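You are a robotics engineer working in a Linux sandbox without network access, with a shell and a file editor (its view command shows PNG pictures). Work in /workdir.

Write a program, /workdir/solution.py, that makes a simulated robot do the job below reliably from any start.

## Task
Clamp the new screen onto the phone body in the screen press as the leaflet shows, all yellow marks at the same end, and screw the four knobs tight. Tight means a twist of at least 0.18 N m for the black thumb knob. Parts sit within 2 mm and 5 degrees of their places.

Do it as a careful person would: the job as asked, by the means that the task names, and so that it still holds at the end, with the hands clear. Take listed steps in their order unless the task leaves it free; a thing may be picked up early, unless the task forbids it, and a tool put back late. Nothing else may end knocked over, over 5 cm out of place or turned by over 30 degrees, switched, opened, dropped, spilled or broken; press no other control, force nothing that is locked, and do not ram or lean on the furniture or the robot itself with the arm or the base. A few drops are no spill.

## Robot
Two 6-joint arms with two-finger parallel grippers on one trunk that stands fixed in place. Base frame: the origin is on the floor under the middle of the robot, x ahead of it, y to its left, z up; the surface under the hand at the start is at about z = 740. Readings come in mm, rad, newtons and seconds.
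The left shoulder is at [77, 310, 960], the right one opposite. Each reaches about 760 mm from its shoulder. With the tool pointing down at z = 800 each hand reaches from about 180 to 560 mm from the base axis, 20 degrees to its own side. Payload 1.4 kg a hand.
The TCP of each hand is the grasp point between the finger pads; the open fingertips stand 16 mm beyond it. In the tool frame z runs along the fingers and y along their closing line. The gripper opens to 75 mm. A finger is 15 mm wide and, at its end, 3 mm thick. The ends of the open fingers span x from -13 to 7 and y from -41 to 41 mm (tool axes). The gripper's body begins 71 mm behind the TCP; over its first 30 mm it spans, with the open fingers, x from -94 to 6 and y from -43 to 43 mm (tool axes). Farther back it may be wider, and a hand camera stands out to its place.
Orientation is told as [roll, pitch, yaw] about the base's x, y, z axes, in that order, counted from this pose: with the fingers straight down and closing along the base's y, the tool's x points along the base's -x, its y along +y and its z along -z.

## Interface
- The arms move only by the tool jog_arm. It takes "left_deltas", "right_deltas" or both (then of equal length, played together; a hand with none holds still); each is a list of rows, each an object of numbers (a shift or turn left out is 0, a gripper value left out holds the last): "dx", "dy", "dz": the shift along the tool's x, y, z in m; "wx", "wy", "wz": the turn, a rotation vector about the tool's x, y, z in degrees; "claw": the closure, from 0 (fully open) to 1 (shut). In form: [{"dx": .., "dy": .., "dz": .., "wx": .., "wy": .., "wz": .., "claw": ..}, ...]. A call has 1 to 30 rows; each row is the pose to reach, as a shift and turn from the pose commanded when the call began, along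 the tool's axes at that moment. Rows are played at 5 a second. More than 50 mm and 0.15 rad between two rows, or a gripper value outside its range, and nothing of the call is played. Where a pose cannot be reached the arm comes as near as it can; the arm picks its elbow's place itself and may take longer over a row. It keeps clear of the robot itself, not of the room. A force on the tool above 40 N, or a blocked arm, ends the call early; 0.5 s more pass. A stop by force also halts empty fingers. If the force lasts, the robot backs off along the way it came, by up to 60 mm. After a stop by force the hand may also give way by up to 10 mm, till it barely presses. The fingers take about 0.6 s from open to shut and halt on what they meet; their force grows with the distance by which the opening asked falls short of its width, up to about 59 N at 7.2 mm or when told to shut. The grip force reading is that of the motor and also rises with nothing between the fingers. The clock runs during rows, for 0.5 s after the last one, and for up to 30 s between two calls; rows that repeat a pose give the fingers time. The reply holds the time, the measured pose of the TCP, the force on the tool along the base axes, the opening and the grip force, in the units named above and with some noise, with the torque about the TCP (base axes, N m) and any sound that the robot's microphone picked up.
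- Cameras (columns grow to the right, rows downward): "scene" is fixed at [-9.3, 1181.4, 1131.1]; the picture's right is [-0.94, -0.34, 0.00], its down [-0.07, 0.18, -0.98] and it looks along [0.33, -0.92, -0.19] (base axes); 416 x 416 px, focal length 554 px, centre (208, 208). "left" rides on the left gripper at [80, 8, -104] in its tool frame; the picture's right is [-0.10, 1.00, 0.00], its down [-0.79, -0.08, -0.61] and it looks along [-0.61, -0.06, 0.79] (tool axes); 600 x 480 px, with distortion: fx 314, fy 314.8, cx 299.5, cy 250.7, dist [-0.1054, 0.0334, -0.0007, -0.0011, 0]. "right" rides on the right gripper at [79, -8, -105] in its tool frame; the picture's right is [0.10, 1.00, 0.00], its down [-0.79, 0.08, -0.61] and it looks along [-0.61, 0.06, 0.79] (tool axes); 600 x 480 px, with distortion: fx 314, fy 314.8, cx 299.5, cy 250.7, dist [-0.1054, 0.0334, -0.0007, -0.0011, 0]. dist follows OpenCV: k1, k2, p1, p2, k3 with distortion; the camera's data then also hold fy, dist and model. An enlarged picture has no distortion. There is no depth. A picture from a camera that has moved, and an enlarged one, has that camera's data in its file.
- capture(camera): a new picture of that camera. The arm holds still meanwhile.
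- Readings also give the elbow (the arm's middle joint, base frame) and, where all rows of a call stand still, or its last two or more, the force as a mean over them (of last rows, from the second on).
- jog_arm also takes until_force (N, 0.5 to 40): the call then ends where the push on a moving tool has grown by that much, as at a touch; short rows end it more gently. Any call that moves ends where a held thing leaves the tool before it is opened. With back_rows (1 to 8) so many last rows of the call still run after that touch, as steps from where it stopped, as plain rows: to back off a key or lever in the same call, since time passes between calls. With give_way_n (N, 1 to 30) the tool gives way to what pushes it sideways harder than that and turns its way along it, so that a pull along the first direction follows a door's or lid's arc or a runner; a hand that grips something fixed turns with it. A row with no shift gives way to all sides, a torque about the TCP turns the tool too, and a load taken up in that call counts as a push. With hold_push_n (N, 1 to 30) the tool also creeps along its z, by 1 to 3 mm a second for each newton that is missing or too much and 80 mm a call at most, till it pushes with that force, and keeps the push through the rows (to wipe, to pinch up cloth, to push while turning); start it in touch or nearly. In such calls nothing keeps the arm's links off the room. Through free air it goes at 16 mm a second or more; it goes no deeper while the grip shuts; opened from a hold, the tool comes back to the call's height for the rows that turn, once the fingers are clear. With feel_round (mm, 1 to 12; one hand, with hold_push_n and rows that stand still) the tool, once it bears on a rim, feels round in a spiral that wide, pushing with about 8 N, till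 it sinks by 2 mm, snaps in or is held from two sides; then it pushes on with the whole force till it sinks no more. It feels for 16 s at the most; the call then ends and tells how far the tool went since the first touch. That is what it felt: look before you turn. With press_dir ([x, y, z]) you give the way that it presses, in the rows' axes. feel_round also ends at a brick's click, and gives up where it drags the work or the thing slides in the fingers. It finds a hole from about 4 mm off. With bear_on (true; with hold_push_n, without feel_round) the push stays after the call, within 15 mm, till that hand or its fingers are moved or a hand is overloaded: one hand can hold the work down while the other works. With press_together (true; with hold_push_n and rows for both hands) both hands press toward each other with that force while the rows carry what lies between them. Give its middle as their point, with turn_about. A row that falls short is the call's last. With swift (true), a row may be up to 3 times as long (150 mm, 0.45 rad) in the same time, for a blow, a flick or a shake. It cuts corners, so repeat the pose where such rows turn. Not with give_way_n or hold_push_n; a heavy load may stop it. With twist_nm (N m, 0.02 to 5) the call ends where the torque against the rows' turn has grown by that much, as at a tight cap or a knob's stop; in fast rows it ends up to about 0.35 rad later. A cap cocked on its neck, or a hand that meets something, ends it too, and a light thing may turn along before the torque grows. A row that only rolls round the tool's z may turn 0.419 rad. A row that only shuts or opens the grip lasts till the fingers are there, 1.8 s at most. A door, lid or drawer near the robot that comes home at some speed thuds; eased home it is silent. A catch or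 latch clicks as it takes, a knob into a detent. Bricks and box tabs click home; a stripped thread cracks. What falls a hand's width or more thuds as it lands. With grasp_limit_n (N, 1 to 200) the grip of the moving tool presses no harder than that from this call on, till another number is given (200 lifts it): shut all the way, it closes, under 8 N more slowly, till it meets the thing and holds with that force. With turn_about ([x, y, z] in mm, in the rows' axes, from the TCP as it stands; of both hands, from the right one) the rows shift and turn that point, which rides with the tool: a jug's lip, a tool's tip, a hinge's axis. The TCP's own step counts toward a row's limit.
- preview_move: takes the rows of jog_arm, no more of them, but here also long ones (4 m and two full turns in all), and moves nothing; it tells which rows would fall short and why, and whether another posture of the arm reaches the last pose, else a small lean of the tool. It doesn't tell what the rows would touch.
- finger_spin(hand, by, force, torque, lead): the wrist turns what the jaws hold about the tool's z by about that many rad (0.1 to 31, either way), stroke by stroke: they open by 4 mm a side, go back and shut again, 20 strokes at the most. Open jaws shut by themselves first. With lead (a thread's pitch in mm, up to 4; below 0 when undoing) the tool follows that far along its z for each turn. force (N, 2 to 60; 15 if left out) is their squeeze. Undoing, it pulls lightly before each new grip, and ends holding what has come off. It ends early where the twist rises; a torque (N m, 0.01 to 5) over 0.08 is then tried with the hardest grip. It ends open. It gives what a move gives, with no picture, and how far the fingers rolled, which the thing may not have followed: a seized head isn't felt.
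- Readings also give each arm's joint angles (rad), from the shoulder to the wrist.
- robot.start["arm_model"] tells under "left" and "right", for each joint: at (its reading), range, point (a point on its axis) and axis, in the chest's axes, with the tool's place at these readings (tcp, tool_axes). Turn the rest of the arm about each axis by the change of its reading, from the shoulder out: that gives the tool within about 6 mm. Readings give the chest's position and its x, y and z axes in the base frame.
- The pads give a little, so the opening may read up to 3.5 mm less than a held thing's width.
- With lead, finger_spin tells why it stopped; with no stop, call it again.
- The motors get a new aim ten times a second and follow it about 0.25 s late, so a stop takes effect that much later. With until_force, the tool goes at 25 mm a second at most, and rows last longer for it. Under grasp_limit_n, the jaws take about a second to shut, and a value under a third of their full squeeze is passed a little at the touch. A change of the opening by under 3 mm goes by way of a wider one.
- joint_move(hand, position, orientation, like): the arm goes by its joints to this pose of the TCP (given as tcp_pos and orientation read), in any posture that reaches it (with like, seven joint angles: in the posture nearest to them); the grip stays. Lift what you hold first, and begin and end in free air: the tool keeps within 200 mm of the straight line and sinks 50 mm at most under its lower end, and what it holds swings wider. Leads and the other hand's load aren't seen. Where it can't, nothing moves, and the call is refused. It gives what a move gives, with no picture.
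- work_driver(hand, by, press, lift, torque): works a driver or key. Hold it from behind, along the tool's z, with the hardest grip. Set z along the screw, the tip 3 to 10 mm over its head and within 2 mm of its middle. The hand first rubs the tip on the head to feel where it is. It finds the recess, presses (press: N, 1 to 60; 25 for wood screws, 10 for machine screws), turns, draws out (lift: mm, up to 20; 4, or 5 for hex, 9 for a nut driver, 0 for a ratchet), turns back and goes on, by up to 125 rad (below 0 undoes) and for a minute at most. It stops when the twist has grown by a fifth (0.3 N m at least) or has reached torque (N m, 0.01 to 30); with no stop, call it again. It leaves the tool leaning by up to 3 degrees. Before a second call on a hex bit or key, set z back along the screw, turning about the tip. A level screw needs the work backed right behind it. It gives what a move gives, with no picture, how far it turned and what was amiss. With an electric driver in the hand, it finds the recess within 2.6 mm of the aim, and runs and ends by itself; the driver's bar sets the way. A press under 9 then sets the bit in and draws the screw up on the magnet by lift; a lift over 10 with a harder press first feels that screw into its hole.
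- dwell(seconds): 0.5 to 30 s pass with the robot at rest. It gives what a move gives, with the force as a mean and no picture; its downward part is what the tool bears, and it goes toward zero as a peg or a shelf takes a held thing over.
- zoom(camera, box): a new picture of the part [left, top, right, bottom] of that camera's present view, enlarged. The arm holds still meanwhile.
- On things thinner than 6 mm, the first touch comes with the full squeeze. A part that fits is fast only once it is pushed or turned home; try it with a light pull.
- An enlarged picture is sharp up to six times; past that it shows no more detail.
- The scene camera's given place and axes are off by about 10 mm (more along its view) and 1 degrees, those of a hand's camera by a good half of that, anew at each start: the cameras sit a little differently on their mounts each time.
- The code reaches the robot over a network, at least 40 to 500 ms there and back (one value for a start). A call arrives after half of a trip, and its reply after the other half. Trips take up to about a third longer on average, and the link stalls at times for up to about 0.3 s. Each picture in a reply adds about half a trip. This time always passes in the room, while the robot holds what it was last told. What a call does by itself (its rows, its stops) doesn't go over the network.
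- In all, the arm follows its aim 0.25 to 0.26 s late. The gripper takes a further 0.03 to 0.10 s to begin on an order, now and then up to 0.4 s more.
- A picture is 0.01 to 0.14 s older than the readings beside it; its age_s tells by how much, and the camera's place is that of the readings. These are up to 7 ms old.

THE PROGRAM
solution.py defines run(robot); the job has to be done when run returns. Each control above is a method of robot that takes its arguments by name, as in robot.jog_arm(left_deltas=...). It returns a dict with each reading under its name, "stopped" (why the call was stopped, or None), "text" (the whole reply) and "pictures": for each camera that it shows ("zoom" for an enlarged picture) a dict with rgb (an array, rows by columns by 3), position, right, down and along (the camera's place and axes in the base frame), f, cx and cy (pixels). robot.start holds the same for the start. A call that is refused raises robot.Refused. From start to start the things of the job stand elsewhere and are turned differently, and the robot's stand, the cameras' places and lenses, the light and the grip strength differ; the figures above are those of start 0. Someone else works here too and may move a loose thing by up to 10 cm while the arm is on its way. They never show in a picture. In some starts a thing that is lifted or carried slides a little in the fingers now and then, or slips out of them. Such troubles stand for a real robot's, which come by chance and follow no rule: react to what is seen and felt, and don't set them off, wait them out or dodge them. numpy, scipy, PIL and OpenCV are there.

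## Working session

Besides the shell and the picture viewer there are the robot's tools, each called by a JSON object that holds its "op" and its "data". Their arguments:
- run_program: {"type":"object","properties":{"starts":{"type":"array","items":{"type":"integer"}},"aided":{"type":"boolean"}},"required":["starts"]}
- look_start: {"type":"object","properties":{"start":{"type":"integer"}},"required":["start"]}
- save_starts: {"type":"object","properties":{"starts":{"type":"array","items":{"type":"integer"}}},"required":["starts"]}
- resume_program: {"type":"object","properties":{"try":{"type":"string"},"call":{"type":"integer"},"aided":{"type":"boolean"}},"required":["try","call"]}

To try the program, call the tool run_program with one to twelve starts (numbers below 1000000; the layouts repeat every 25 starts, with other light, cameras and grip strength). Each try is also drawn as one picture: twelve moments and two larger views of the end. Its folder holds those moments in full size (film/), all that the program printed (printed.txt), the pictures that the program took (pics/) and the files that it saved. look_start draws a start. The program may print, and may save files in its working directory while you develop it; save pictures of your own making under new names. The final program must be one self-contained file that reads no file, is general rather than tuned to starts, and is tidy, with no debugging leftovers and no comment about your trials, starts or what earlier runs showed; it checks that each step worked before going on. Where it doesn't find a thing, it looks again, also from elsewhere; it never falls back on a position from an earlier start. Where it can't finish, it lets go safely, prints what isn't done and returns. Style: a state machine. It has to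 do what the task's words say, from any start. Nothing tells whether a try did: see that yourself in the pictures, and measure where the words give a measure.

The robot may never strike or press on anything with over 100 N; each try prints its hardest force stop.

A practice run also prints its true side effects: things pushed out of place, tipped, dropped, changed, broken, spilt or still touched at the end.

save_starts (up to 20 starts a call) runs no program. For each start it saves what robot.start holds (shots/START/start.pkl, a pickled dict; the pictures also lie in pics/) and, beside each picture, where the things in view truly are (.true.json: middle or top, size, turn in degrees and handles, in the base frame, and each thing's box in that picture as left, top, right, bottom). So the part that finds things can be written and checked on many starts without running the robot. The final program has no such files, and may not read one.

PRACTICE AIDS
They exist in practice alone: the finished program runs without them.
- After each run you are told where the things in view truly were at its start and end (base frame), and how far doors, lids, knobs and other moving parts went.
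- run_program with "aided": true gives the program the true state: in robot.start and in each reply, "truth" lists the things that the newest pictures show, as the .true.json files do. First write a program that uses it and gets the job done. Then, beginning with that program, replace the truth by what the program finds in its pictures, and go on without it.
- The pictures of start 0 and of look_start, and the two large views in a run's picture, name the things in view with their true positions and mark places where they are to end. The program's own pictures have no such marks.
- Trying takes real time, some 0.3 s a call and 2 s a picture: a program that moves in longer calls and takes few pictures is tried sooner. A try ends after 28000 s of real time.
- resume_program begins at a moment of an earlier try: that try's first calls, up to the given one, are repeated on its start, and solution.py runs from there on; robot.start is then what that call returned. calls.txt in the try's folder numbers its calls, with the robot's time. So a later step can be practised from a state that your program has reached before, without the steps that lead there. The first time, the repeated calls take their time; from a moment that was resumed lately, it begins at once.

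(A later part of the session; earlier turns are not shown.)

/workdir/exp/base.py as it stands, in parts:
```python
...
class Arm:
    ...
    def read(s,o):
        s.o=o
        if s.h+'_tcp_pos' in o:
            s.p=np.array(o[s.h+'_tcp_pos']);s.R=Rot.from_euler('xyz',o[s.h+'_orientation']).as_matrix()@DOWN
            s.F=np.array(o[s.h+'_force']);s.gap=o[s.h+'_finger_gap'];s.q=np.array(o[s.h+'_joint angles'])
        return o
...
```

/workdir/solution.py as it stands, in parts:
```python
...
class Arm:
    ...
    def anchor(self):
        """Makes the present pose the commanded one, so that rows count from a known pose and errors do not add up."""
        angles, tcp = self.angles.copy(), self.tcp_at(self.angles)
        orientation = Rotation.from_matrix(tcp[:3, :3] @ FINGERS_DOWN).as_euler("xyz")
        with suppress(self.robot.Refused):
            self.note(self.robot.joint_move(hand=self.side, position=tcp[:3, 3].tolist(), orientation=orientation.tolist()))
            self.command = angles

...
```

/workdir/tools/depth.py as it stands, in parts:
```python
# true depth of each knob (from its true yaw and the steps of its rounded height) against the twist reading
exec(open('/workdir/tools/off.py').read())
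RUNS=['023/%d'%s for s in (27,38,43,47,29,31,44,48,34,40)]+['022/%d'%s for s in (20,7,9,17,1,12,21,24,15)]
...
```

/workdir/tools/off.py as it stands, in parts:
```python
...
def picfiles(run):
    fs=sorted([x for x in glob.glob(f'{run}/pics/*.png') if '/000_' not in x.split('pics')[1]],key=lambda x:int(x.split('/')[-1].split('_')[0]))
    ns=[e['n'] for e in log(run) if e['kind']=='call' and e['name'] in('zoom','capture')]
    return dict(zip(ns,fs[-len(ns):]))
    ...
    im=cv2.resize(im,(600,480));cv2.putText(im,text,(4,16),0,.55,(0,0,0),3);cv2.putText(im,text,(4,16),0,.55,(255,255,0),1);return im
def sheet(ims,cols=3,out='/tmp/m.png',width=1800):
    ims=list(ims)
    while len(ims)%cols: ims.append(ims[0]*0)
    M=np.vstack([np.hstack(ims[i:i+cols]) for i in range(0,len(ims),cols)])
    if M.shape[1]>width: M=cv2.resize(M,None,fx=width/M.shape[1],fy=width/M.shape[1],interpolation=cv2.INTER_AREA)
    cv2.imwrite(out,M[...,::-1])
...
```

{"op": "run_program", "data": {"starts": [97,99,100,103,105,108,111,113,116,117,118,120]}}

```text
start 97: the program ran to its end; ended at 2745 s after 1425 calls; force stops 0; side effects: none; picture: runs/027_start97/film.png
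truly, at the start (base frame, mm): red silicone pad middle [600.0, 280.0, 757.0], turned -90.0 degrees; purple phone body middle [600.0, 378.0, 758.0], turned -90.0 degrees; new black screen middle [600.0, 20.0, 756.0], turned -90.0 degrees; padded press plate middle [600.0, -78.0, 760.0], turned -90.0 degrees; blue clamp bar middle [362.0, 182.0, 750.0], turned -10.0 degrees; blue clamp bar middle [396.0, 303.0, 752.0], turned -61.0 degrees; white nylon collar middle [307.0, -57.0, 744.0], turned 158.0 degrees; white nylon collar middle [335.0, 86.0, 744.0], turned 161.0 degrees; white nylon collar middle [390.0, -117.0, 744.0], turned 35.0 degrees; white nylon collar middle [342.0, 22.0, 744.0], turned -25.0 degrees; black thumb knob middle [382.0, 25.0, 747.0], turned 179.0 degrees; black thumb knob middle [394.0, -41.0, 749.0], turned 6.0 degrees; black thumb knob middle [440.0, -76.0, 755.0], turned -90.0 degrees; black thumb knob middle [426.0, -237.0, 747.0], turned -110.0 degrees; screen press base middle [538.0, 150.0, 779.0], turned -90.0 degrees; beige work board middle [538.0, 150.0, 747.0], turned -90.0 degrees
truly, at the end (base frame, mm): red silicone pad middle [537.0, 151.0, 762.0], turned -90.0 degrees; purple phone body middle [537.0, 151.0, 768.0], turned -90.0 degrees; new black screen middle [537.0, 151.0, 772.0], turned -90.0 degrees; padded press plate middle [537.0, 151.0, 778.0], turned 90.0 degrees; blue clamp bar middle [504.0, 150.0, 788.0], turned -90.0 degrees; blue clamp bar middle [569.0, 151.0, 788.0], turned -90.0 degrees; white nylon collar middle [570.0, 198.0, 797.0], turned -158.0 degrees; white nylon collar middle [504.0, 198.0, 797.0], turned -176.0 degrees; white nylon collar middle [569.0, 104.0, 797.0], turned 13.0 degrees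; white nylon collar middle [503.0, 104.0, 797.0], turned -38.0 degrees; black thumb knob middle [504.0, 104.0, 809.0], turned 57.0 degrees; black thumb knob middle [504.0, 198.0, 809.0], turned -143.0 degrees; black thumb knob middle [570.0, 198.0, 809.0], turned -155.0 degrees; black thumb knob middle [570.0, 104.0, 809.0], turned -176.0 degrees; screen press base middle [537.0, 151.0, 779.0], turned -90.0 degrees; beige work board middle [538.0, 150.0, 747.0], turned -90.0 degrees
run_down: the fingers slipped off the knob
run_down: the fingers slipped off the knob
Done: the screen is clamped, and the knobs are tightened with 0.96, 1.12, 0.95, 0.94 N m.

start 99: the program ran to its end; ended at 2954 s after 1282 calls; force stops 0; side effects: none; picture: runs/027_start99/film.png
truly, at the start (base frame, mm): red silicone pad middle [600.0, 230.0, 757.0], turned -90.0 degrees; purple phone body middle [600.0, 328.0, 758.0], turned -90.0 degrees; new black screen middle [600.0, -30.0, 756.0], turned -90.0 degrees; padded press plate middle [600.0, -128.0, 760.0], turned -90.0 degrees; blue clamp bar middle [493.0, 280.0, 753.0], turned -90.0 degrees; blue clamp bar middle [608.0, 414.0, 753.0], turned -178.0 degrees; white nylon collar middle [405.0, -66.0, 752.0], turned 96.0 degrees; white nylon collar middle [477.0, -146.0, 752.0], turned 110.0 degrees; white nylon collar middle [337.0, 1.0, 744.0], turned -79.0 degrees; white nylon collar middle [428.0, -276.0, 744.0], turned 43.0 degrees; black thumb knob middle [416.0, 52.0, 755.0], turned -83.0 degrees; black thumb knob middle [439.0, -5.0, 755.0], turned 163.0 degrees; black thumb knob middle [394.0, -146.0, 749.0], turned 116.0 degrees; black thumb knob middle [391.0, -205.0, 752.0], turned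 -138.0 degrees; screen press base middle [538.0, 100.0, 779.0], turned -90.0 degrees; beige work board middle [538.0, 100.0, 747.0], turned -90.0 degrees
truly, at the end (base frame, mm): red silicone pad middle [538.0, 100.0, 762.0], turned -91.0 degrees; purple phone body middle [538.0, 100.0, 768.0], turned -91.0 degrees; new black screen middle [538.0, 100.0, 772.0], turned -90.0 degrees; padded press plate middle [538.0, 100.0, 779.0], turned 90.0 degrees; blue clamp bar middle [506.0, 100.0, 788.0], turned -90.0 degrees; blue clamp bar middle [571.0, 100.0, 788.0], turned 90.0 degrees; white nylon collar middle [505.0, 53.0, 797.0], turned 111.0 degrees; white nylon collar middle [571.0, 53.0, 797.0], turned 128.0 degrees; white nylon collar middle [506.0, 147.0, 797.0], turned -47.0 degrees; white nylon collar middle [572.0, 147.0, 797.0], turned 89.0 degrees; black thumb knob middle [571.0, 147.0, 809.0], turned 168.0 degrees; black thumb knob middle [571.0, 53.0, 809.0], turned 77.0 degrees; black thumb knob middle [505.0, 53.0, 809.0], turned 9.0 degrees; black thumb knob middle [505.0, 147.0, 809.0], turned 5.0 degrees; screen press base middle [538.0, 100.0, 779.0], turned -90.0 degrees; beige work board middle [538.0, 100.0, 747.0], turned -90.0 degrees
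Done: the screen is clamped, and the knobs are tightened with 0.56, 0.88, 0.84, 0.85 N m.

start 100: the program ran to its end; ended at 2540 s after 1299 calls; force stops 0; side effects: none; picture: runs/027_start100/film.png
truly, at the start (base frame, mm): red silicone pad middle [600.0, 230.0, 757.0], turned -90.0 degrees; purple phone body middle [600.0, 328.0, 758.0], turned -90.0 degrees; new black screen middle [600.0, -30.0, 756.0], turned -90.0 degrees; padded press plate middle [600.0, -128.0, 760.0], turned -90.0 degrees; blue clamp bar middle [493.0, 280.0, 753.0], turned -90.0 degrees; blue clamp bar middle [296.0, 83.0, 745.0], turned -54.0 degrees; white nylon collar middle [301.0, -11.0, 744.0], turned -95.0 degrees; white nylon collar middle [407.0, 119.0, 752.0], turned -56.0 degrees; white nylon collar middle [348.0, -232.0, 744.0], turned -14.0 degrees; white nylon collar middle [528.0, -207.0, 752.0], turned 16.0 degrees; black thumb knob middle [413.0, -25.0, 755.0], turned -57.0 degrees; black thumb knob middle [344.0, -107.0, 747.0], turned 2.0 degrees; black thumb knob middle [404.0, -147.0, 755.0], turned -119.0 degrees; black thumb knob middle [416.0, -302.0, 747.0], turned -112.0 degrees; screen press base middle [538.0, 100.0, 779.0], turned -90.0 degrees; beige work board middle [538.0, 100.0, 747.0], turned -90.0 degrees
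truly, at the end (base frame, mm): red silicone pad middle [538.0, 100.0, 762.0], turned -90.0 degrees; purple phone body middle [538.0, 100.0, 768.0], turned -90.0 degrees; new black screen middle [537.0, 100.0, 772.0], turned -90.0 degrees; padded press plate middle [538.0, 100.0, 779.0], turned 90.0 degrees; blue clamp bar middle [570.0, 100.0, 788.0], turned -90.0 degrees; blue clamp bar middle [504.0, 100.0, 788.0], turned -90.0 degrees; white nylon collar middle [505.0, 147.0, 797.0], turned -54.0 degrees; white nylon collar middle [571.0, 148.0, 797.0], turned -44.0 degrees; white nylon collar middle [571.0, 53.0, 797.0], turned 19.0 degrees; white nylon collar middle [503.0, 53.0, 797.0], turned -56.0 degrees; black thumb knob middle [571.0, 147.0, 809.0], turned -135.0 degrees; black thumb knob middle [505.0, 147.0, 809.0], turned -105.0 degrees; black thumb knob middle [504.0, 53.0, 809.0], turned 179.0 degrees; black thumb knob middle [570.0, 53.0, 809.0], turned 158.0 degrees; screen press base middle [538.0, 100.0, 779.0], turned -90.0 degrees; beige work board middle [538.0, 100.0, 747.0], turned -90.0 degrees
run_down: the fingers slipped off the knob
Done: the screen is clamped, and the knobs are tightened with 0.86, 0.87, 0.68, 1.07 N m.

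start 103: the program ran to its end; ended at 2909 s after 1423 calls; force stops 0; side effects: none; picture: runs/027_start103/film.png
truly, at the start (base frame, mm): red silicone pad middle [600.0, 230.0, 757.0], turned -90.0 degrees; purple phone body middle [600.0, 328.0, 758.0], turned -90.0 degrees; new black screen middle [600.0, -30.0, 756.0], turned -90.0 degrees; padded press plate middle [600.0, -128.0, 760.0], turned -90.0 degrees; blue clamp bar middle [576.0, 393.0, 753.0], turned 5.0 degrees; blue clamp bar middle [419.0, 358.0, 753.0], turned 94.0 degrees; white nylon collar middle [418.0, 139.0, 752.0], turned 1.0 degrees; white nylon collar middle [408.0, 66.0, 752.0], turned -13.0 degrees; white nylon collar middle [671.0, 147.0, 752.0], turned 87.0 degrees; white nylon collar middle [543.0, -218.0, 752.0], turned 42.0 degrees; black thumb knob middle [459.0, -19.0, 755.0], turned 100.0 degrees; black thumb knob middle [336.0, -9.0, 747.0], turned -132.0 degrees; black thumb knob middle [394.0, -80.0, 749.0], turned -89.0 degrees; black thumb knob middle [429.0, -254.0, 747.0], turned -75.0 degrees; screen press base middle [538.0, 100.0, 779.0], turned -90.0 degrees; beige work board middle [538.0, 100.0, 747.0], turned -90.0 degrees
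truly, at the end (base frame, mm): red silicone pad middle [539.0, 100.0, 762.0], turned -90.0 degrees; purple phone body middle [538.0, 100.0, 768.0], turned -90.0 degrees; new black screen middle [538.0, 100.0, 773.0], turned -90.0 degrees; padded press plate middle [539.0, 100.0, 779.0], turned 90.0 degrees; blue clamp bar middle [571.0, 100.0, 789.0], turned -90.0 degrees; blue clamp bar middle [506.0, 100.0, 789.0], turned -90.0 degrees; white nylon collar middle [505.0, 53.0, 798.0], turned -2.0 degrees; white nylon collar middle [571.0, 53.0, 798.0], turned -6.0 degrees; white nylon collar middle [541.0, 141.0, 767.0], turned 129.0 degrees; white nylon collar middle [571.0, 146.0, 798.0], turned 51.0 degrees; black thumb knob middle [459.0, -19.0, 755.0], turned 100.0 degrees; black thumb knob middle [336.0, -9.0, 747.0], turned -132.0 degrees; black thumb knob middle [394.0, -80.0, 749.0], turned -89.0 degrees; black thumb knob middle [429.0, -254.0, 747.0], turned -75.0 degrees; screen press base middle [538.0, 100.0, 779.0], turned -90.0 degrees
verify: the collar does not sit in its place
measure: a collar cannot be reached
pick: the collar is not held well
measure: a collar cannot be reached
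measure: a collar cannot be reached
measure: a collar cannot be reached
measure: a collar cannot be reached
pick: the collar is not held well
measure: a collar cannot be reached
pick: the collar is not held well
measure: a collar cannot be reached
measure: a collar cannot be reached
measure: a collar cannot be reached
pick: the collar is not held well
measure: a collar cannot be reached
measure: a collar cannot be reached
pick: the fingers do not get down beside the collar
measure: a collar cannot be reached
measure: a collar cannot be reached
pick: the collar is not held well
measure: a collar cannot be reached
measure: a collar cannot be reached
pick: the fingers do not get down beside the collar
pick: the collar is not held well
measure: a collar cannot be reached
pick: the collar is not held well
pick: the collar is not held well
measure: a collar cannot be reached
pick: the collar is not held well
measure: a collar cannot be reached
pick: the collar is not held well
measure: a collar cannot be reached
pick: the collar is not held well
measure: a collar cannot be reached
pick: the collar is not held well
measure: a collar cannot be reached
pick: the fingers do not get down beside the collar
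pick: the collar is not held well
measure: a collar cannot be reached
pick: the collar is not held well
measure: a collar cannot be reached
Not done: collar not in the press; knob not in the press; knob not in the press; knob not in the press; knob not in the press

start 105: the program ran to its end; ended at 2392 s after 1182 calls; force stops 0; side effects: none; picture: runs/027_start105/film.png
truly, at the start (base frame, mm): red silicone pad middle [600.0, 280.0, 757.0], turned -90.0 degrees; purple phone body middle [600.0, 378.0, 758.0], turned -90.0 degrees; new black screen middle [600.0, 20.0, 756.0], turned -90.0 degrees; padded press plate middle [600.0, -78.0, 760.0], turned -90.0 degrees; blue clamp bar middle [356.0, -1.0, 745.0], turned -103.0 degrees; blue clamp bar middle [462.0, 369.0, 753.0], turned 100.0 degrees; white nylon collar middle [335.0, 332.0, 744.0], turned -39.0 degrees; white nylon collar middle [352.0, -202.0, 744.0], turned 86.0 degrees; white nylon collar middle [464.0, 61.0, 752.0], turned 143.0 degrees; white nylon collar middle [414.0, -181.0, 747.0], turned -177.0 degrees; black thumb knob middle [416.0, 118.0, 755.0], turned 45.0 degrees; black thumb knob middle [503.0, 45.0, 755.0], turned 87.0 degrees; black thumb knob middle [435.0, -48.0, 755.0], turned -62.0 degrees; black thumb knob middle [440.0, -133.0, 755.0], turned -90.0 degrees; screen press base middle [538.0, 150.0, 779.0], turned -90.0 degrees; beige work board middle [538.0, 150.0, 747.0], turned -90.0 degrees
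truly, at the end (base frame, mm): red silicone pad middle [538.0, 151.0, 761.0], turned -90.0 degrees; purple phone body middle [538.0, 151.0, 767.0], turned -90.0 degrees; new black screen middle [538.0, 151.0, 772.0], turned -90.0 degrees; padded press plate middle [538.0, 151.0, 778.0], turned -90.0 degrees; blue clamp bar middle [505.0, 151.0, 788.0], turned -90.0 degrees; blue clamp bar middle [570.0, 151.0, 788.0], turned 90.0 degrees; white nylon collar middle [570.0, 198.0, 797.0], turned -80.0 degrees; white nylon collar middle [571.0, 104.0, 797.0], turned 124.0 degrees; white nylon collar middle [504.0, 198.0, 797.0], turned 112.0 degrees; black thumb knob middle [571.0, 104.0, 809.0], turned -144.0 degrees; black thumb knob middle [571.0, 198.0, 809.0], turned 17.0 degrees; black thumb knob middle [505.0, 198.0, 809.0], turned 158.0 degrees; black thumb knob middle [505.0, 104.0, 809.0], turned -165.0 degrees; screen press base middle [538.0, 151.0, 779.0], turned -90.0 degrees; beige work board middle [538.0, 150.0, 747.0], turned -90.0 degrees
Done: the screen is clamped, and the knobs are tightened with 0.92, 0.56, 0.95, 0.54 N m.

start 108: the program ran to its end; ended at 2350 s after 1206 calls; force stops 0; side effects: none; picture: runs/027_start108/film.png
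truly, at the start (base frame, mm): red silicone pad middle [600.0, 280.0, 757.0], turned -90.0 degrees; purple phone body middle [600.0, 378.0, 758.0], turned -90.0 degrees; new black screen middle [600.0, 20.0, 756.0], turned -90.0 degrees; padded press plate middle [600.0, -78.0, 760.0], turned -90.0 degrees; blue clamp bar middle [493.0, 330.0, 753.0], turned -90.0 degrees; blue clamp bar middle [335.0, 326.0, 745.0], turned -128.0 degrees; white nylon collar middle [307.0, 193.0, 744.0], turned -47.0 degrees; white nylon collar middle [377.0, 122.0, 744.0], turned -21.0 degrees; white nylon collar middle [291.0, 122.0, 744.0], turned -178.0 degrees; white nylon collar middle [342.0, -8.0, 744.0], turned -162.0 degrees; black thumb knob middle [501.0, 58.0, 755.0], turned -98.0 degrees; black thumb knob middle [296.0, 15.0, 747.0], turned -132.0 degrees; black thumb knob middle [332.0, -58.0, 747.0], turned 55.0 degrees; black thumb knob middle [524.0, -145.0, 755.0], turned -79.0 degrees; screen press base middle [538.0, 150.0, 779.0], turned -90.0 degrees; beige work board middle [538.0, 150.0, 747.0], turned -90.0 degrees
truly, at the end (base frame, mm): red silicone pad middle [538.0, 150.0, 762.0], turned -90.0 degrees; purple phone body middle [538.0, 150.0, 767.0], turned -90.0 degrees; new black screen middle [538.0, 150.0, 772.0], turned -90.0 degrees; padded press plate middle [538.0, 150.0, 778.0], turned -90.0 degrees; blue clamp bar middle [506.0, 150.0, 788.0], turned 90.0 degrees; blue clamp bar middle [571.0, 151.0, 788.0], turned 90.0 degrees; white nylon collar middle [505.0, 197.0, 797.0], turned -17.0 degrees; white nylon collar middle [505.0, 103.0, 797.0], turned -45.0 degrees; white nylon collar middle [572.0, 197.0, 797.0], turned -127.0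 degrees; white nylon collar middle [571.0, 103.0, 797.0], turned -135.0 degrees; black thumb knob middle [571.0, 197.0, 809.0], turned -163.0 degrees; black thumb knob middle [505.0, 103.0, 809.0], turned 169.0 degrees; black thumb knob middle [505.0, 197.0, 809.0], turned -60.0 degrees; black thumb knob middle [571.0, 103.0, 809.0], turned 146.0 degrees; screen press base middle [538.0, 150.0, 779.0], turned -90.0 degrees; beige work board middle [538.0, 150.0, 747.0], turned -90.0 degrees
calibrate: the right camera has too few good views of the press
tighten: the left arm stopped: stopped in row 1 (left hand): the held thing left the tool; the commanded pose is now the measured one
Done: the screen is clamped, and the knobs are tightened with 0.83, 0.74, 0.70, 0.70 N m.

start 111: the program ran to its end; ended at 2503 s after 1259 calls; force stops 0; side effects: none; picture: runs/027_start111/film.png
truly, at the start (base frame, mm): red silicone pad middle [600.0, 280.0, 757.0], turned -90.0 degrees; purple phone body middle [600.0, 378.0, 758.0], turned -90.0 degrees; new black screen middle [600.0, 20.0, 756.0], turned -90.0 degrees; padded press plate middle [600.0, -78.0, 760.0], turned -90.0 degrees; blue clamp bar middle [421.0, 315.0, 753.0], turned 13.0 degrees; blue clamp bar middle [391.0, 419.0, 750.0], turned -78.0 degrees; white nylon collar middle [392.0, -110.0, 747.0], turned -84.0 degrees; white nylon collar middle [338.0, -181.0, 744.0], turned 13.0 degrees; white nylon collar middle [322.0, 179.0, 744.0], turned -56.0 degrees; white nylon collar middle [405.0, -144.0, 752.0], turned -109.0 degrees; black thumb knob middle [352.0, 36.0, 747.0], turned -175.0 degrees; black thumb knob middle [440.0, 17.0, 755.0], turned 117.0 degrees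; black thumb knob middle [396.0, -65.0, 751.0], turned -79.0 degrees; black thumb knob middle [563.0, -169.0, 755.0], turned 136.0 degrees; screen press base middle [538.0, 150.0, 779.0], turned -90.0 degrees; beige work board middle [538.0, 150.0, 747.0], turned -90.0 degrees
truly, at the end (base frame, mm): red silicone pad middle [538.0, 150.0, 762.0], turned -90.0 degrees; purple phone body middle [538.0, 150.0, 768.0], turned -90.0 degrees; new black screen middle [539.0, 150.0, 772.0], turned -90.0 degrees; padded press plate middle [539.0, 150.0, 779.0], turned 90.0 degrees; blue clamp bar middle [571.0, 151.0, 788.0], turned -90.0 degrees; blue clamp bar middle [506.0, 150.0, 788.0], turned 90.0 degrees; white nylon collar middle [505.0, 103.0, 797.0], turned -149.0 degrees; white nylon collar middle [506.0, 197.0, 797.0], turned 54.0 degrees; white nylon collar middle [571.0, 197.0, 797.0], turned -38.0 degrees; white nylon collar middle [571.0, 103.0, 797.0], turned -76.0 degrees; black thumb knob middle [505.0, 103.0, 809.0], turned 123.0 degrees; black thumb knob middle [571.0, 103.0, 809.0], turned 28.0 degrees; black thumb knob middle [505.0, 197.0, 809.0], turned 176.0 degrees; black thumb knob middle [571.0, 197.0, 809.0], turned 62.0 degrees; screen press base middle [538.0, 150.0, 779.0], turned -90.0 degrees; beige work board middle [538.0, 150.0, 747.0], turned -90.0 degrees
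pick: the knob is no longer where it was
Done: the screen is clamped, and the knobs are tightened with 0.82, 0.85, 0.80, 0.77 N m.

start 113: the program ran to its end; ended at 2569 s after 1299 calls; force stops 0; side effects: none; picture: runs/027_start113/film.png
truly, at the start (base frame, mm): red silicone pad middle [600.0, 230.0, 757.0], turned -90.0 degrees; purple phone body middle [600.0, 328.0, 758.0], turned -90.0 degrees; new black screen middle [600.0, -30.0, 756.0], turned -90.0 degrees; padded press plate middle [600.0, -128.0, 760.0], turned -90.0 degrees; blue clamp bar middle [460.0, 334.0, 753.0], turned -5.0 degrees; blue clamp bar middle [303.0, 234.0, 745.0], turned 50.0 degrees; white nylon collar middle [371.0, 104.0, 744.0], turned -165.0 degrees; white nylon collar middle [661.0, 42.0, 752.0], turned -83.0 degrees; white nylon collar middle [320.0, -201.0, 744.0], turned 75.0 degrees; white nylon collar middle [394.0, -19.0, 747.0], turned -87.0 degrees; black thumb knob middle [377.0, 53.0, 747.0], turned 92.0 degrees; black thumb knob middle [460.0, -14.0, 755.0], turned 86.0 degrees; black thumb knob middle [337.0, -135.0, 747.0], turned 53.0 degrees; black thumb knob middle [427.0, -195.0, 755.0], turned 56.0 degrees; screen press base middle [538.0, 100.0, 779.0], turned -90.0 degrees; beige work board middle [538.0, 100.0, 747.0], turned -90.0 degrees
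truly, at the end (base frame, mm): red silicone pad middle [538.0, 99.0, 762.0], turned -90.0 degrees; purple phone body middle [538.0, 100.0, 768.0], turned -90.0 degrees; new black screen middle [538.0, 99.0, 772.0], turned -90.0 degrees; padded press plate middle [538.0, 100.0, 779.0], turned 90.0 degrees; blue clamp bar middle [571.0, 100.0, 788.0], turned -90.0 degrees; blue clamp bar middle [505.0, 99.0, 788.0], turned -90.0 degrees; white nylon collar middle [571.0, 147.0, 797.0], turned -151.0 degrees; white nylon collar middle [505.0, 52.0, 797.0], turned -24.0 degrees; white nylon collar middle [570.0, 53.0, 797.0], turned 109.0 degrees; white nylon collar middle [506.0, 147.0, 797.0], turned 75.0 degrees; black thumb knob middle [505.0, 147.0, 809.0], turned -25.0 degrees; black thumb knob middle [571.0, 53.0, 809.0], turned 9.0 degrees; black thumb knob middle [571.0, 147.0, 809.0], turned -21.0 degrees; black thumb knob middle [505.0, 53.0, 809.0], turned -62.0 degrees; screen press base middle [538.0, 100.0, 779.0], turned -90.0 degrees; beige work board middle [538.0, 100.0, 747.0], turned -90.0 degrees
pick: the collar is not held well
pick: the collar is not held well
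pick: the knob is no longer where it was
Done: the screen is clamped, and the knobs are tightened with 0.61, 0.87, 0.58, 0.71 N m.

start 116: the program ran to its end; ended at 2312 s after 1189 calls; force stops 0; side effects: none; picture: runs/027_start116/film.png
truly, at the start (base frame, mm): red silicone pad middle [600.0, 230.0, 757.0], turned -90.0 degrees; purple phone body middle [600.0, 328.0, 758.0], turned -90.0 degrees; new black screen middle [600.0, -30.0, 756.0], turned -90.0 degrees; padded press plate middle [600.0, -128.0, 760.0], turned -90.0 degrees; blue clamp bar middle [493.0, 280.0, 753.0], turned -90.0 degrees; blue clamp bar middle [328.0, 104.0, 745.0], turned 50.0 degrees; white nylon collar middle [447.0, 303.0, 752.0], turned 136.0 degrees; white nylon collar middle [584.0, -181.0, 752.0], turned 2.0 degrees; white nylon collar middle [486.0, -188.0, 752.0], turned 21.0 degrees; white nylon collar middle [548.0, -269.0, 744.0], turned -127.0 degrees; black thumb knob middle [497.0, -7.0, 755.0], turned -22.0 degrees; black thumb knob middle [301.0, -5.0, 747.0], turned 15.0 degrees; black thumb knob middle [293.0, -168.0, 747.0], turned 94.0 degrees; black thumb knob middle [364.0, -191.0, 747.0], turned 95.0 degrees; screen press base middle [538.0, 100.0, 779.0], turned -90.0 degrees; beige work board middle [538.0, 100.0, 747.0], turned -90.0 degrees
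truly, at the end (base frame, mm): red silicone pad middle [538.0, 100.0, 762.0], turned -90.0 degrees; purple phone body middle [538.0, 100.0, 768.0], turned -90.0 degrees; new black screen middle [538.0, 100.0, 772.0], turned -90.0 degrees; padded press plate middle [539.0, 100.0, 779.0], turned -90.0 degrees; blue clamp bar middle [506.0, 100.0, 788.0], turned -90.0 degrees; blue clamp bar middle [571.0, 101.0, 789.0], turned -90.0 degrees; white nylon collar middle [506.0, 147.0, 797.0], turned 114.0 degrees; white nylon collar middle [571.0, 54.0, 797.0], turned -18.0 degrees; white nylon collar middle [506.0, 53.0, 797.0], turned 35.0 degrees; white nylon collar middle [571.0, 147.0, 797.0], turned -97.0 degrees; black thumb knob middle [571.0, 53.0, 809.0], turned -132.0 degrees; black thumb knob middle [506.0, 148.0, 809.0], turned -53.0 degrees; black thumb knob middle [572.0, 147.0, 809.0], turned 47.0 degrees; black thumb knob middle [505.0, 54.0, 809.0], turned 14.0 degrees; screen press base middle [538.0, 100.0, 779.0], turned -90.0 degrees; beige work board middle [538.0, 100.0, 747.0], turned -90.0 degrees
Done: the screen is clamped, and the knobs are tightened with 0.96, 0.90, 0.89, 0.92 N m.

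start 117: the program ran to its end; ended at 2856 s after 1412 calls; force stops 0; side effects: none; picture: runs/027_start117/film.png
truly, at the start (base frame, mm): red silicone pad middle [600.0, 180.0, 757.0], turned -90.0 degrees; purple phone body middle [600.0, 278.0, 758.0], turned -90.0 degrees; new black screen middle [600.0, -80.0, 756.0], turned -90.0 degrees; padded press plate middle [600.0, -178.0, 760.0], turned -90.0 degrees; blue clamp bar middle [329.0, 163.0, 745.0], turned 179.0 degrees; blue clamp bar middle [358.0, 65.0, 750.0], turned 169.0 degrees; white nylon collar middle [374.0, -11.0, 744.0], turned 57.0 degrees; white nylon collar middle [302.0, -109.0, 744.0], turned 80.0 degrees; white nylon collar middle [535.0, -363.0, 744.0], turned 113.0 degrees; white nylon collar middle [473.0, -289.0, 744.0], turned 67.0 degrees; black thumb knob middle [480.0, -78.0, 755.0], turned -123.0 degrees; black thumb knob middle [353.0, -111.0, 747.0], turned -152.0 degrees; black thumb knob middle [473.0, -191.0, 755.0], turned 132.0 degrees; black thumb knob middle [393.0, -302.0, 747.0], turned 135.0 degrees; screen press base middle [538.0, 50.0, 779.0], turned -90.0 degrees; beige work board middle [538.0, 50.0, 747.0], turned -90.0 degrees
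truly, at the end (base frame, mm): red silicone pad middle [537.0, 50.0, 762.0], turned -91.0 degrees; purple phone body middle [537.0, 50.0, 768.0], turned -90.0 degrees; new black screen middle [538.0, 50.0, 772.0], turned -90.0 degrees; padded press plate middle [538.0, 50.0, 779.0], turned 90.0 degrees; blue clamp bar middle [570.0, 50.0, 788.0], turned -90.0 degrees; blue clamp bar middle [504.0, 51.0, 788.0], turned 89.0 degrees; white nylon collar middle [504.0, 3.0, 797.0], turned 73.0 degrees; white nylon collar middle [571.0, 3.0, 797.0], turned 111.0 degrees; white nylon collar middle [505.0, 98.0, 797.0], turned 144.0 degrees; white nylon collar middle [571.0, 97.0, 797.0], turned 134.0 degrees; black thumb knob middle [570.0, 3.0, 809.0], turned 154.0 degrees; black thumb knob middle [571.0, 97.0, 809.0], turned 136.0 degrees; black thumb knob middle [504.0, 3.0, 809.0], turned 39.0 degrees; black thumb knob middle [505.0, 97.0, 809.0], turned 28.0 degrees
Done: the screen is clamped, and the knobs are tightened with 1.01, 0.98, 0.86, 0.79 N m.

start 118: the program ran to its end; ended at 2726 s after 1316 calls; force stops 0; side effects: none; picture: runs/027_start118/film.png
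truly, at the start (base frame, mm): red silicone pad middle [600.0, 230.0, 757.0], turned -90.0 degrees; purple phone body middle [600.0, 328.0, 758.0], turned -90.0 degrees; new black screen middle [600.0, -30.0, 756.0], turned -90.0 degrees; padded press plate middle [600.0, -128.0, 760.0], turned -90.0 degrees; blue clamp bar middle [386.0, 313.0, 751.0], turned 23.0 degrees; blue clamp bar middle [356.0, 189.0, 749.0], turned 154.0 degrees; white nylon collar middle [296.0, -93.0, 744.0], turned 43.0 degrees; white nylon collar middle [522.0, -236.0, 744.0], turned 38.0 degrees; white nylon collar middle [689.0, -36.0, 744.0], turned -34.0 degrees; white nylon collar middle [424.0, -167.0, 752.0], turned 101.0 degrees; black thumb knob middle [480.0, -29.0, 755.0], turned 31.0 degrees; black thumb knob middle [320.0, -22.0, 747.0], turned -154.0 degrees; black thumb knob middle [416.0, -117.0, 755.0], turned 81.0 degrees; black thumb knob middle [437.0, -284.0, 747.0], turned 4.0 degrees; screen press base middle [538.0, 100.0, 779.0], turned -90.0 degrees; beige work board middle [538.0, 100.0, 747.0], turned -90.0 degrees
truly, at the end (base frame, mm): red silicone pad middle [537.0, 100.0, 762.0], turned -91.0 degrees; purple phone body middle [537.0, 100.0, 768.0], turned -91.0 degrees; new black screen middle [537.0, 100.0, 772.0], turned -90.0 degrees; padded press plate middle [537.0, 100.0, 778.0], turned 89.0 degrees; blue clamp bar middle [570.0, 100.0, 788.0], turned -91.0 degrees; blue clamp bar middle [504.0, 100.0, 788.0], turned 90.0 degrees; white nylon collar middle [569.0, 53.0, 797.0], turned 86.0 degrees; white nylon collar middle [570.0, 147.0, 797.0], turned 130.0 degrees; white nylon collar middle [505.0, 147.0, 797.0], turned 9.0 degrees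; white nylon collar middle [504.0, 53.0, 797.0], turned 126.0 degrees; black thumb knob middle [570.0, 147.0, 809.0], turned -63.0 degrees; black thumb knob middle [504.0, 53.0, 809.0], turned 82.0 degrees; black thumb knob middle [570.0, 53.0, 809.0], turned -33.0 degrees; black thumb knob middle [504.0, 147.0, 809.0], turned -61.0 degrees; screen press base middle [537.0, 100.0, 779.0], turned -91.0 degrees; beige work board middle [538.0, 100.0, 747.0], turned -90.0 degrees
insert: the left arm stopped: stopped in row 8 (left hand): the held thing left the tool; the commanded pose is now the measured one
tighten: the left arm stopped: stopped in row 1 (left hand): the held thing left the tool; the commanded pose is now the measured one
Done: the screen is clamped, and the knobs are tightened with 0.84, 0.80, 0.78, 0.62 N m.

start 120: the program ran to its end; ended at 2825 s after 1300 calls; force stops 0; side effects: none; picture: runs/027_start120/film.png
truly, at the start (base frame, mm): red silicone pad middle [650.0, 280.0, 757.0], turned -90.0 degrees; purple phone body middle [650.0, 378.0, 758.0], turned -90.0 degrees; new black screen middle [650.0, 20.0, 756.0], turned -90.0 degrees; padded press plate middle [650.0, -78.0, 760.0], turned -90.0 degrees; blue clamp bar middle [423.0, 269.0, 749.0], turned 67.0 degrees; blue clamp bar middle [481.0, 434.0, 753.0], turned 163.0 degrees; white nylon collar middle [503.0, -188.0, 744.0], turned 25.0 degrees; white nylon collar middle [460.0, -152.0, 752.0], turned 107.0 degrees; white nylon collar middle [461.0, -201.0, 744.0], turned -143.0 degrees; white nylon collar middle [527.0, 56.0, 752.0], turned 53.0 degrees; black thumb knob middle [329.0, 143.0, 747.0], turned -66.0 degrees; black thumb knob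 middle [481.0, 24.0, 755.0], turned -95.0 degrees; black thumb knob middle [490.0, -76.0, 755.0], turned -90.0 degrees; black thumb knob middle [382.0, -142.0, 747.0], turned -51.0 degrees; screen press base middle [588.0, 150.0, 779.0], turned -90.0 degrees; beige work board middle [588.0, 150.0, 747.0], turned -90.0 degrees
truly, at the end (base frame, mm): red silicone pad middle [588.0, 149.0, 762.0], turned -91.0 degrees; purple phone body middle [588.0, 149.0, 768.0], turned -91.0 degrees; new black screen middle [588.0, 150.0, 772.0], turned -91.0 degrees; padded press plate middle [588.0, 150.0, 779.0], turned -91.0 degrees; blue clamp bar middle [620.0, 150.0, 789.0], turned -91.0 degrees; blue clamp bar middle [555.0, 150.0, 788.0], turned 89.0 degrees; white nylon collar middle [621.0, 197.0, 797.0], turned 112.0 degrees; white nylon collar middle [620.0, 103.0, 797.0], turned 136.0 degrees; white nylon collar middle [554.0, 103.0, 797.0], turned -126.0 degrees; white nylon collar middle [556.0, 197.0, 797.0], turned 60.0 degrees; black thumb knob middle [554.0, 103.0, 809.0], turned -147.0 degrees; black thumb knob middle [620.0, 102.0, 809.0], turned -177.0 degrees; black thumb knob middle [621.0, 196.0, 809.0], turned -147.0 degrees; black thumb knob middle [555.0, 197.0, 809.0], turned -119.0 degrees; screen press base middle [588.0, 150.0, 779.0], turned -91.0 degrees; beige work board middle [588.0, 150.0, 747.0], turned -90.0 degrees
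Done: the screen is clamped, and the knobs are tightened with 0.90, 0.76, 0.79, 1.03 N m.
```

```bash
cd /workdir && cmp solution.py runs/027_start120/solution.py && echo "solution.py is the tested file"; cat > /tmp/s103.py <<'E'
exec(open('/workdir/tools/off.py').read())
def pics(run):
    calls=[l.split() for l in open(run+'/calls.txt')]
    cs=[c for c in calls if c[3] in('zoom','capture')]
    fs=sorted([x for x in glob.glob(run+'/pics/*.png') if '/000_' not in x.split('pics')[1]],key=lambda x:int(x.split('/')[-1].split('_')[0]))
    return calls,[(int(c[0]),float(c[1]),f) for c,f in zip(cs,fs)]
def im(f,t):
    i=cv2.resize(cv2.imread(f)[...,::-1],(600,480)); cv2.putText(i,t,(4,36),0,1.2,(255,255,0),3); return i
calls,P=pics('runs/027_start103')
A=[int(c[0]) for c in calls if c[3]=='joint_move']; print(A[:22])
n=[a for a,b in zip(A[2:],A[3:]) if b-a<=5][0]
ims=[im(f,'103 #%d'%k) for k,t,f in P if k<=n+7][-16:]
calls,P=pics('runs/027_start105'); ims+=[im(f,'105 #%d'%k) for k,t,f in P[-5:]]
calls,P=pics('runs/027_start118')
S=[int(c[0]) for c,d in zip(calls,calls[1:]) if c[3]=='joint_move' and d[3]=='jog_arm'][2:]; print(S)
ims+=[im(f,'118 #%d'%k) for k,t,f in P if k<S[0]][-3:]+[im(f,'118 #%d'%k) for k,t,f in P if k>S[0]][:6]
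sheet(ims,6,'/tmp/m.png',1900)
E
python3 /tmp/s103.py
```

```text
solution.py is the tested file
[1, 3, 113, 139, 184, 232, 261, 302, 353, 388, 425, 456, 460]
[162, 1304]
```

View /tmp/m.png

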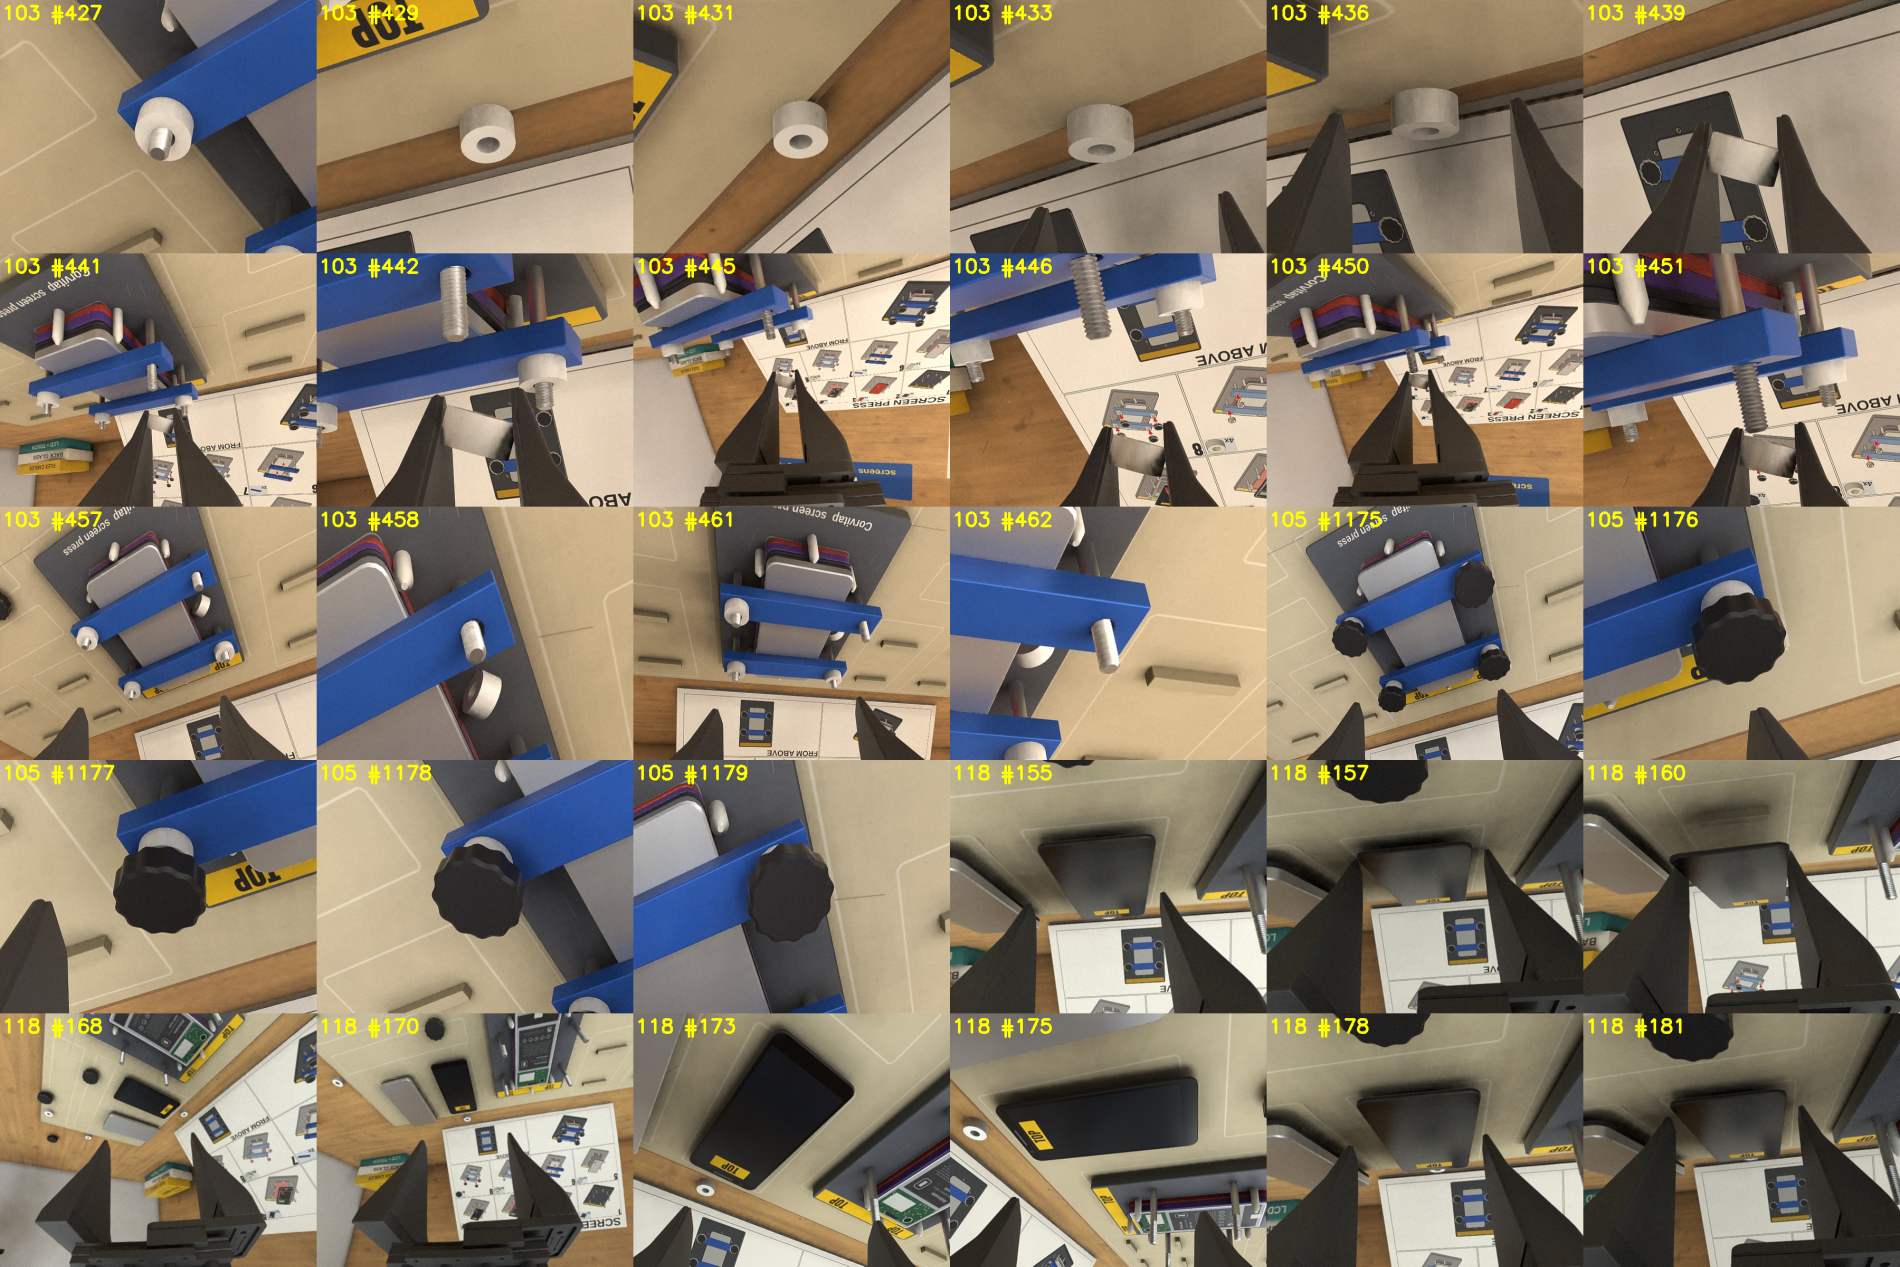

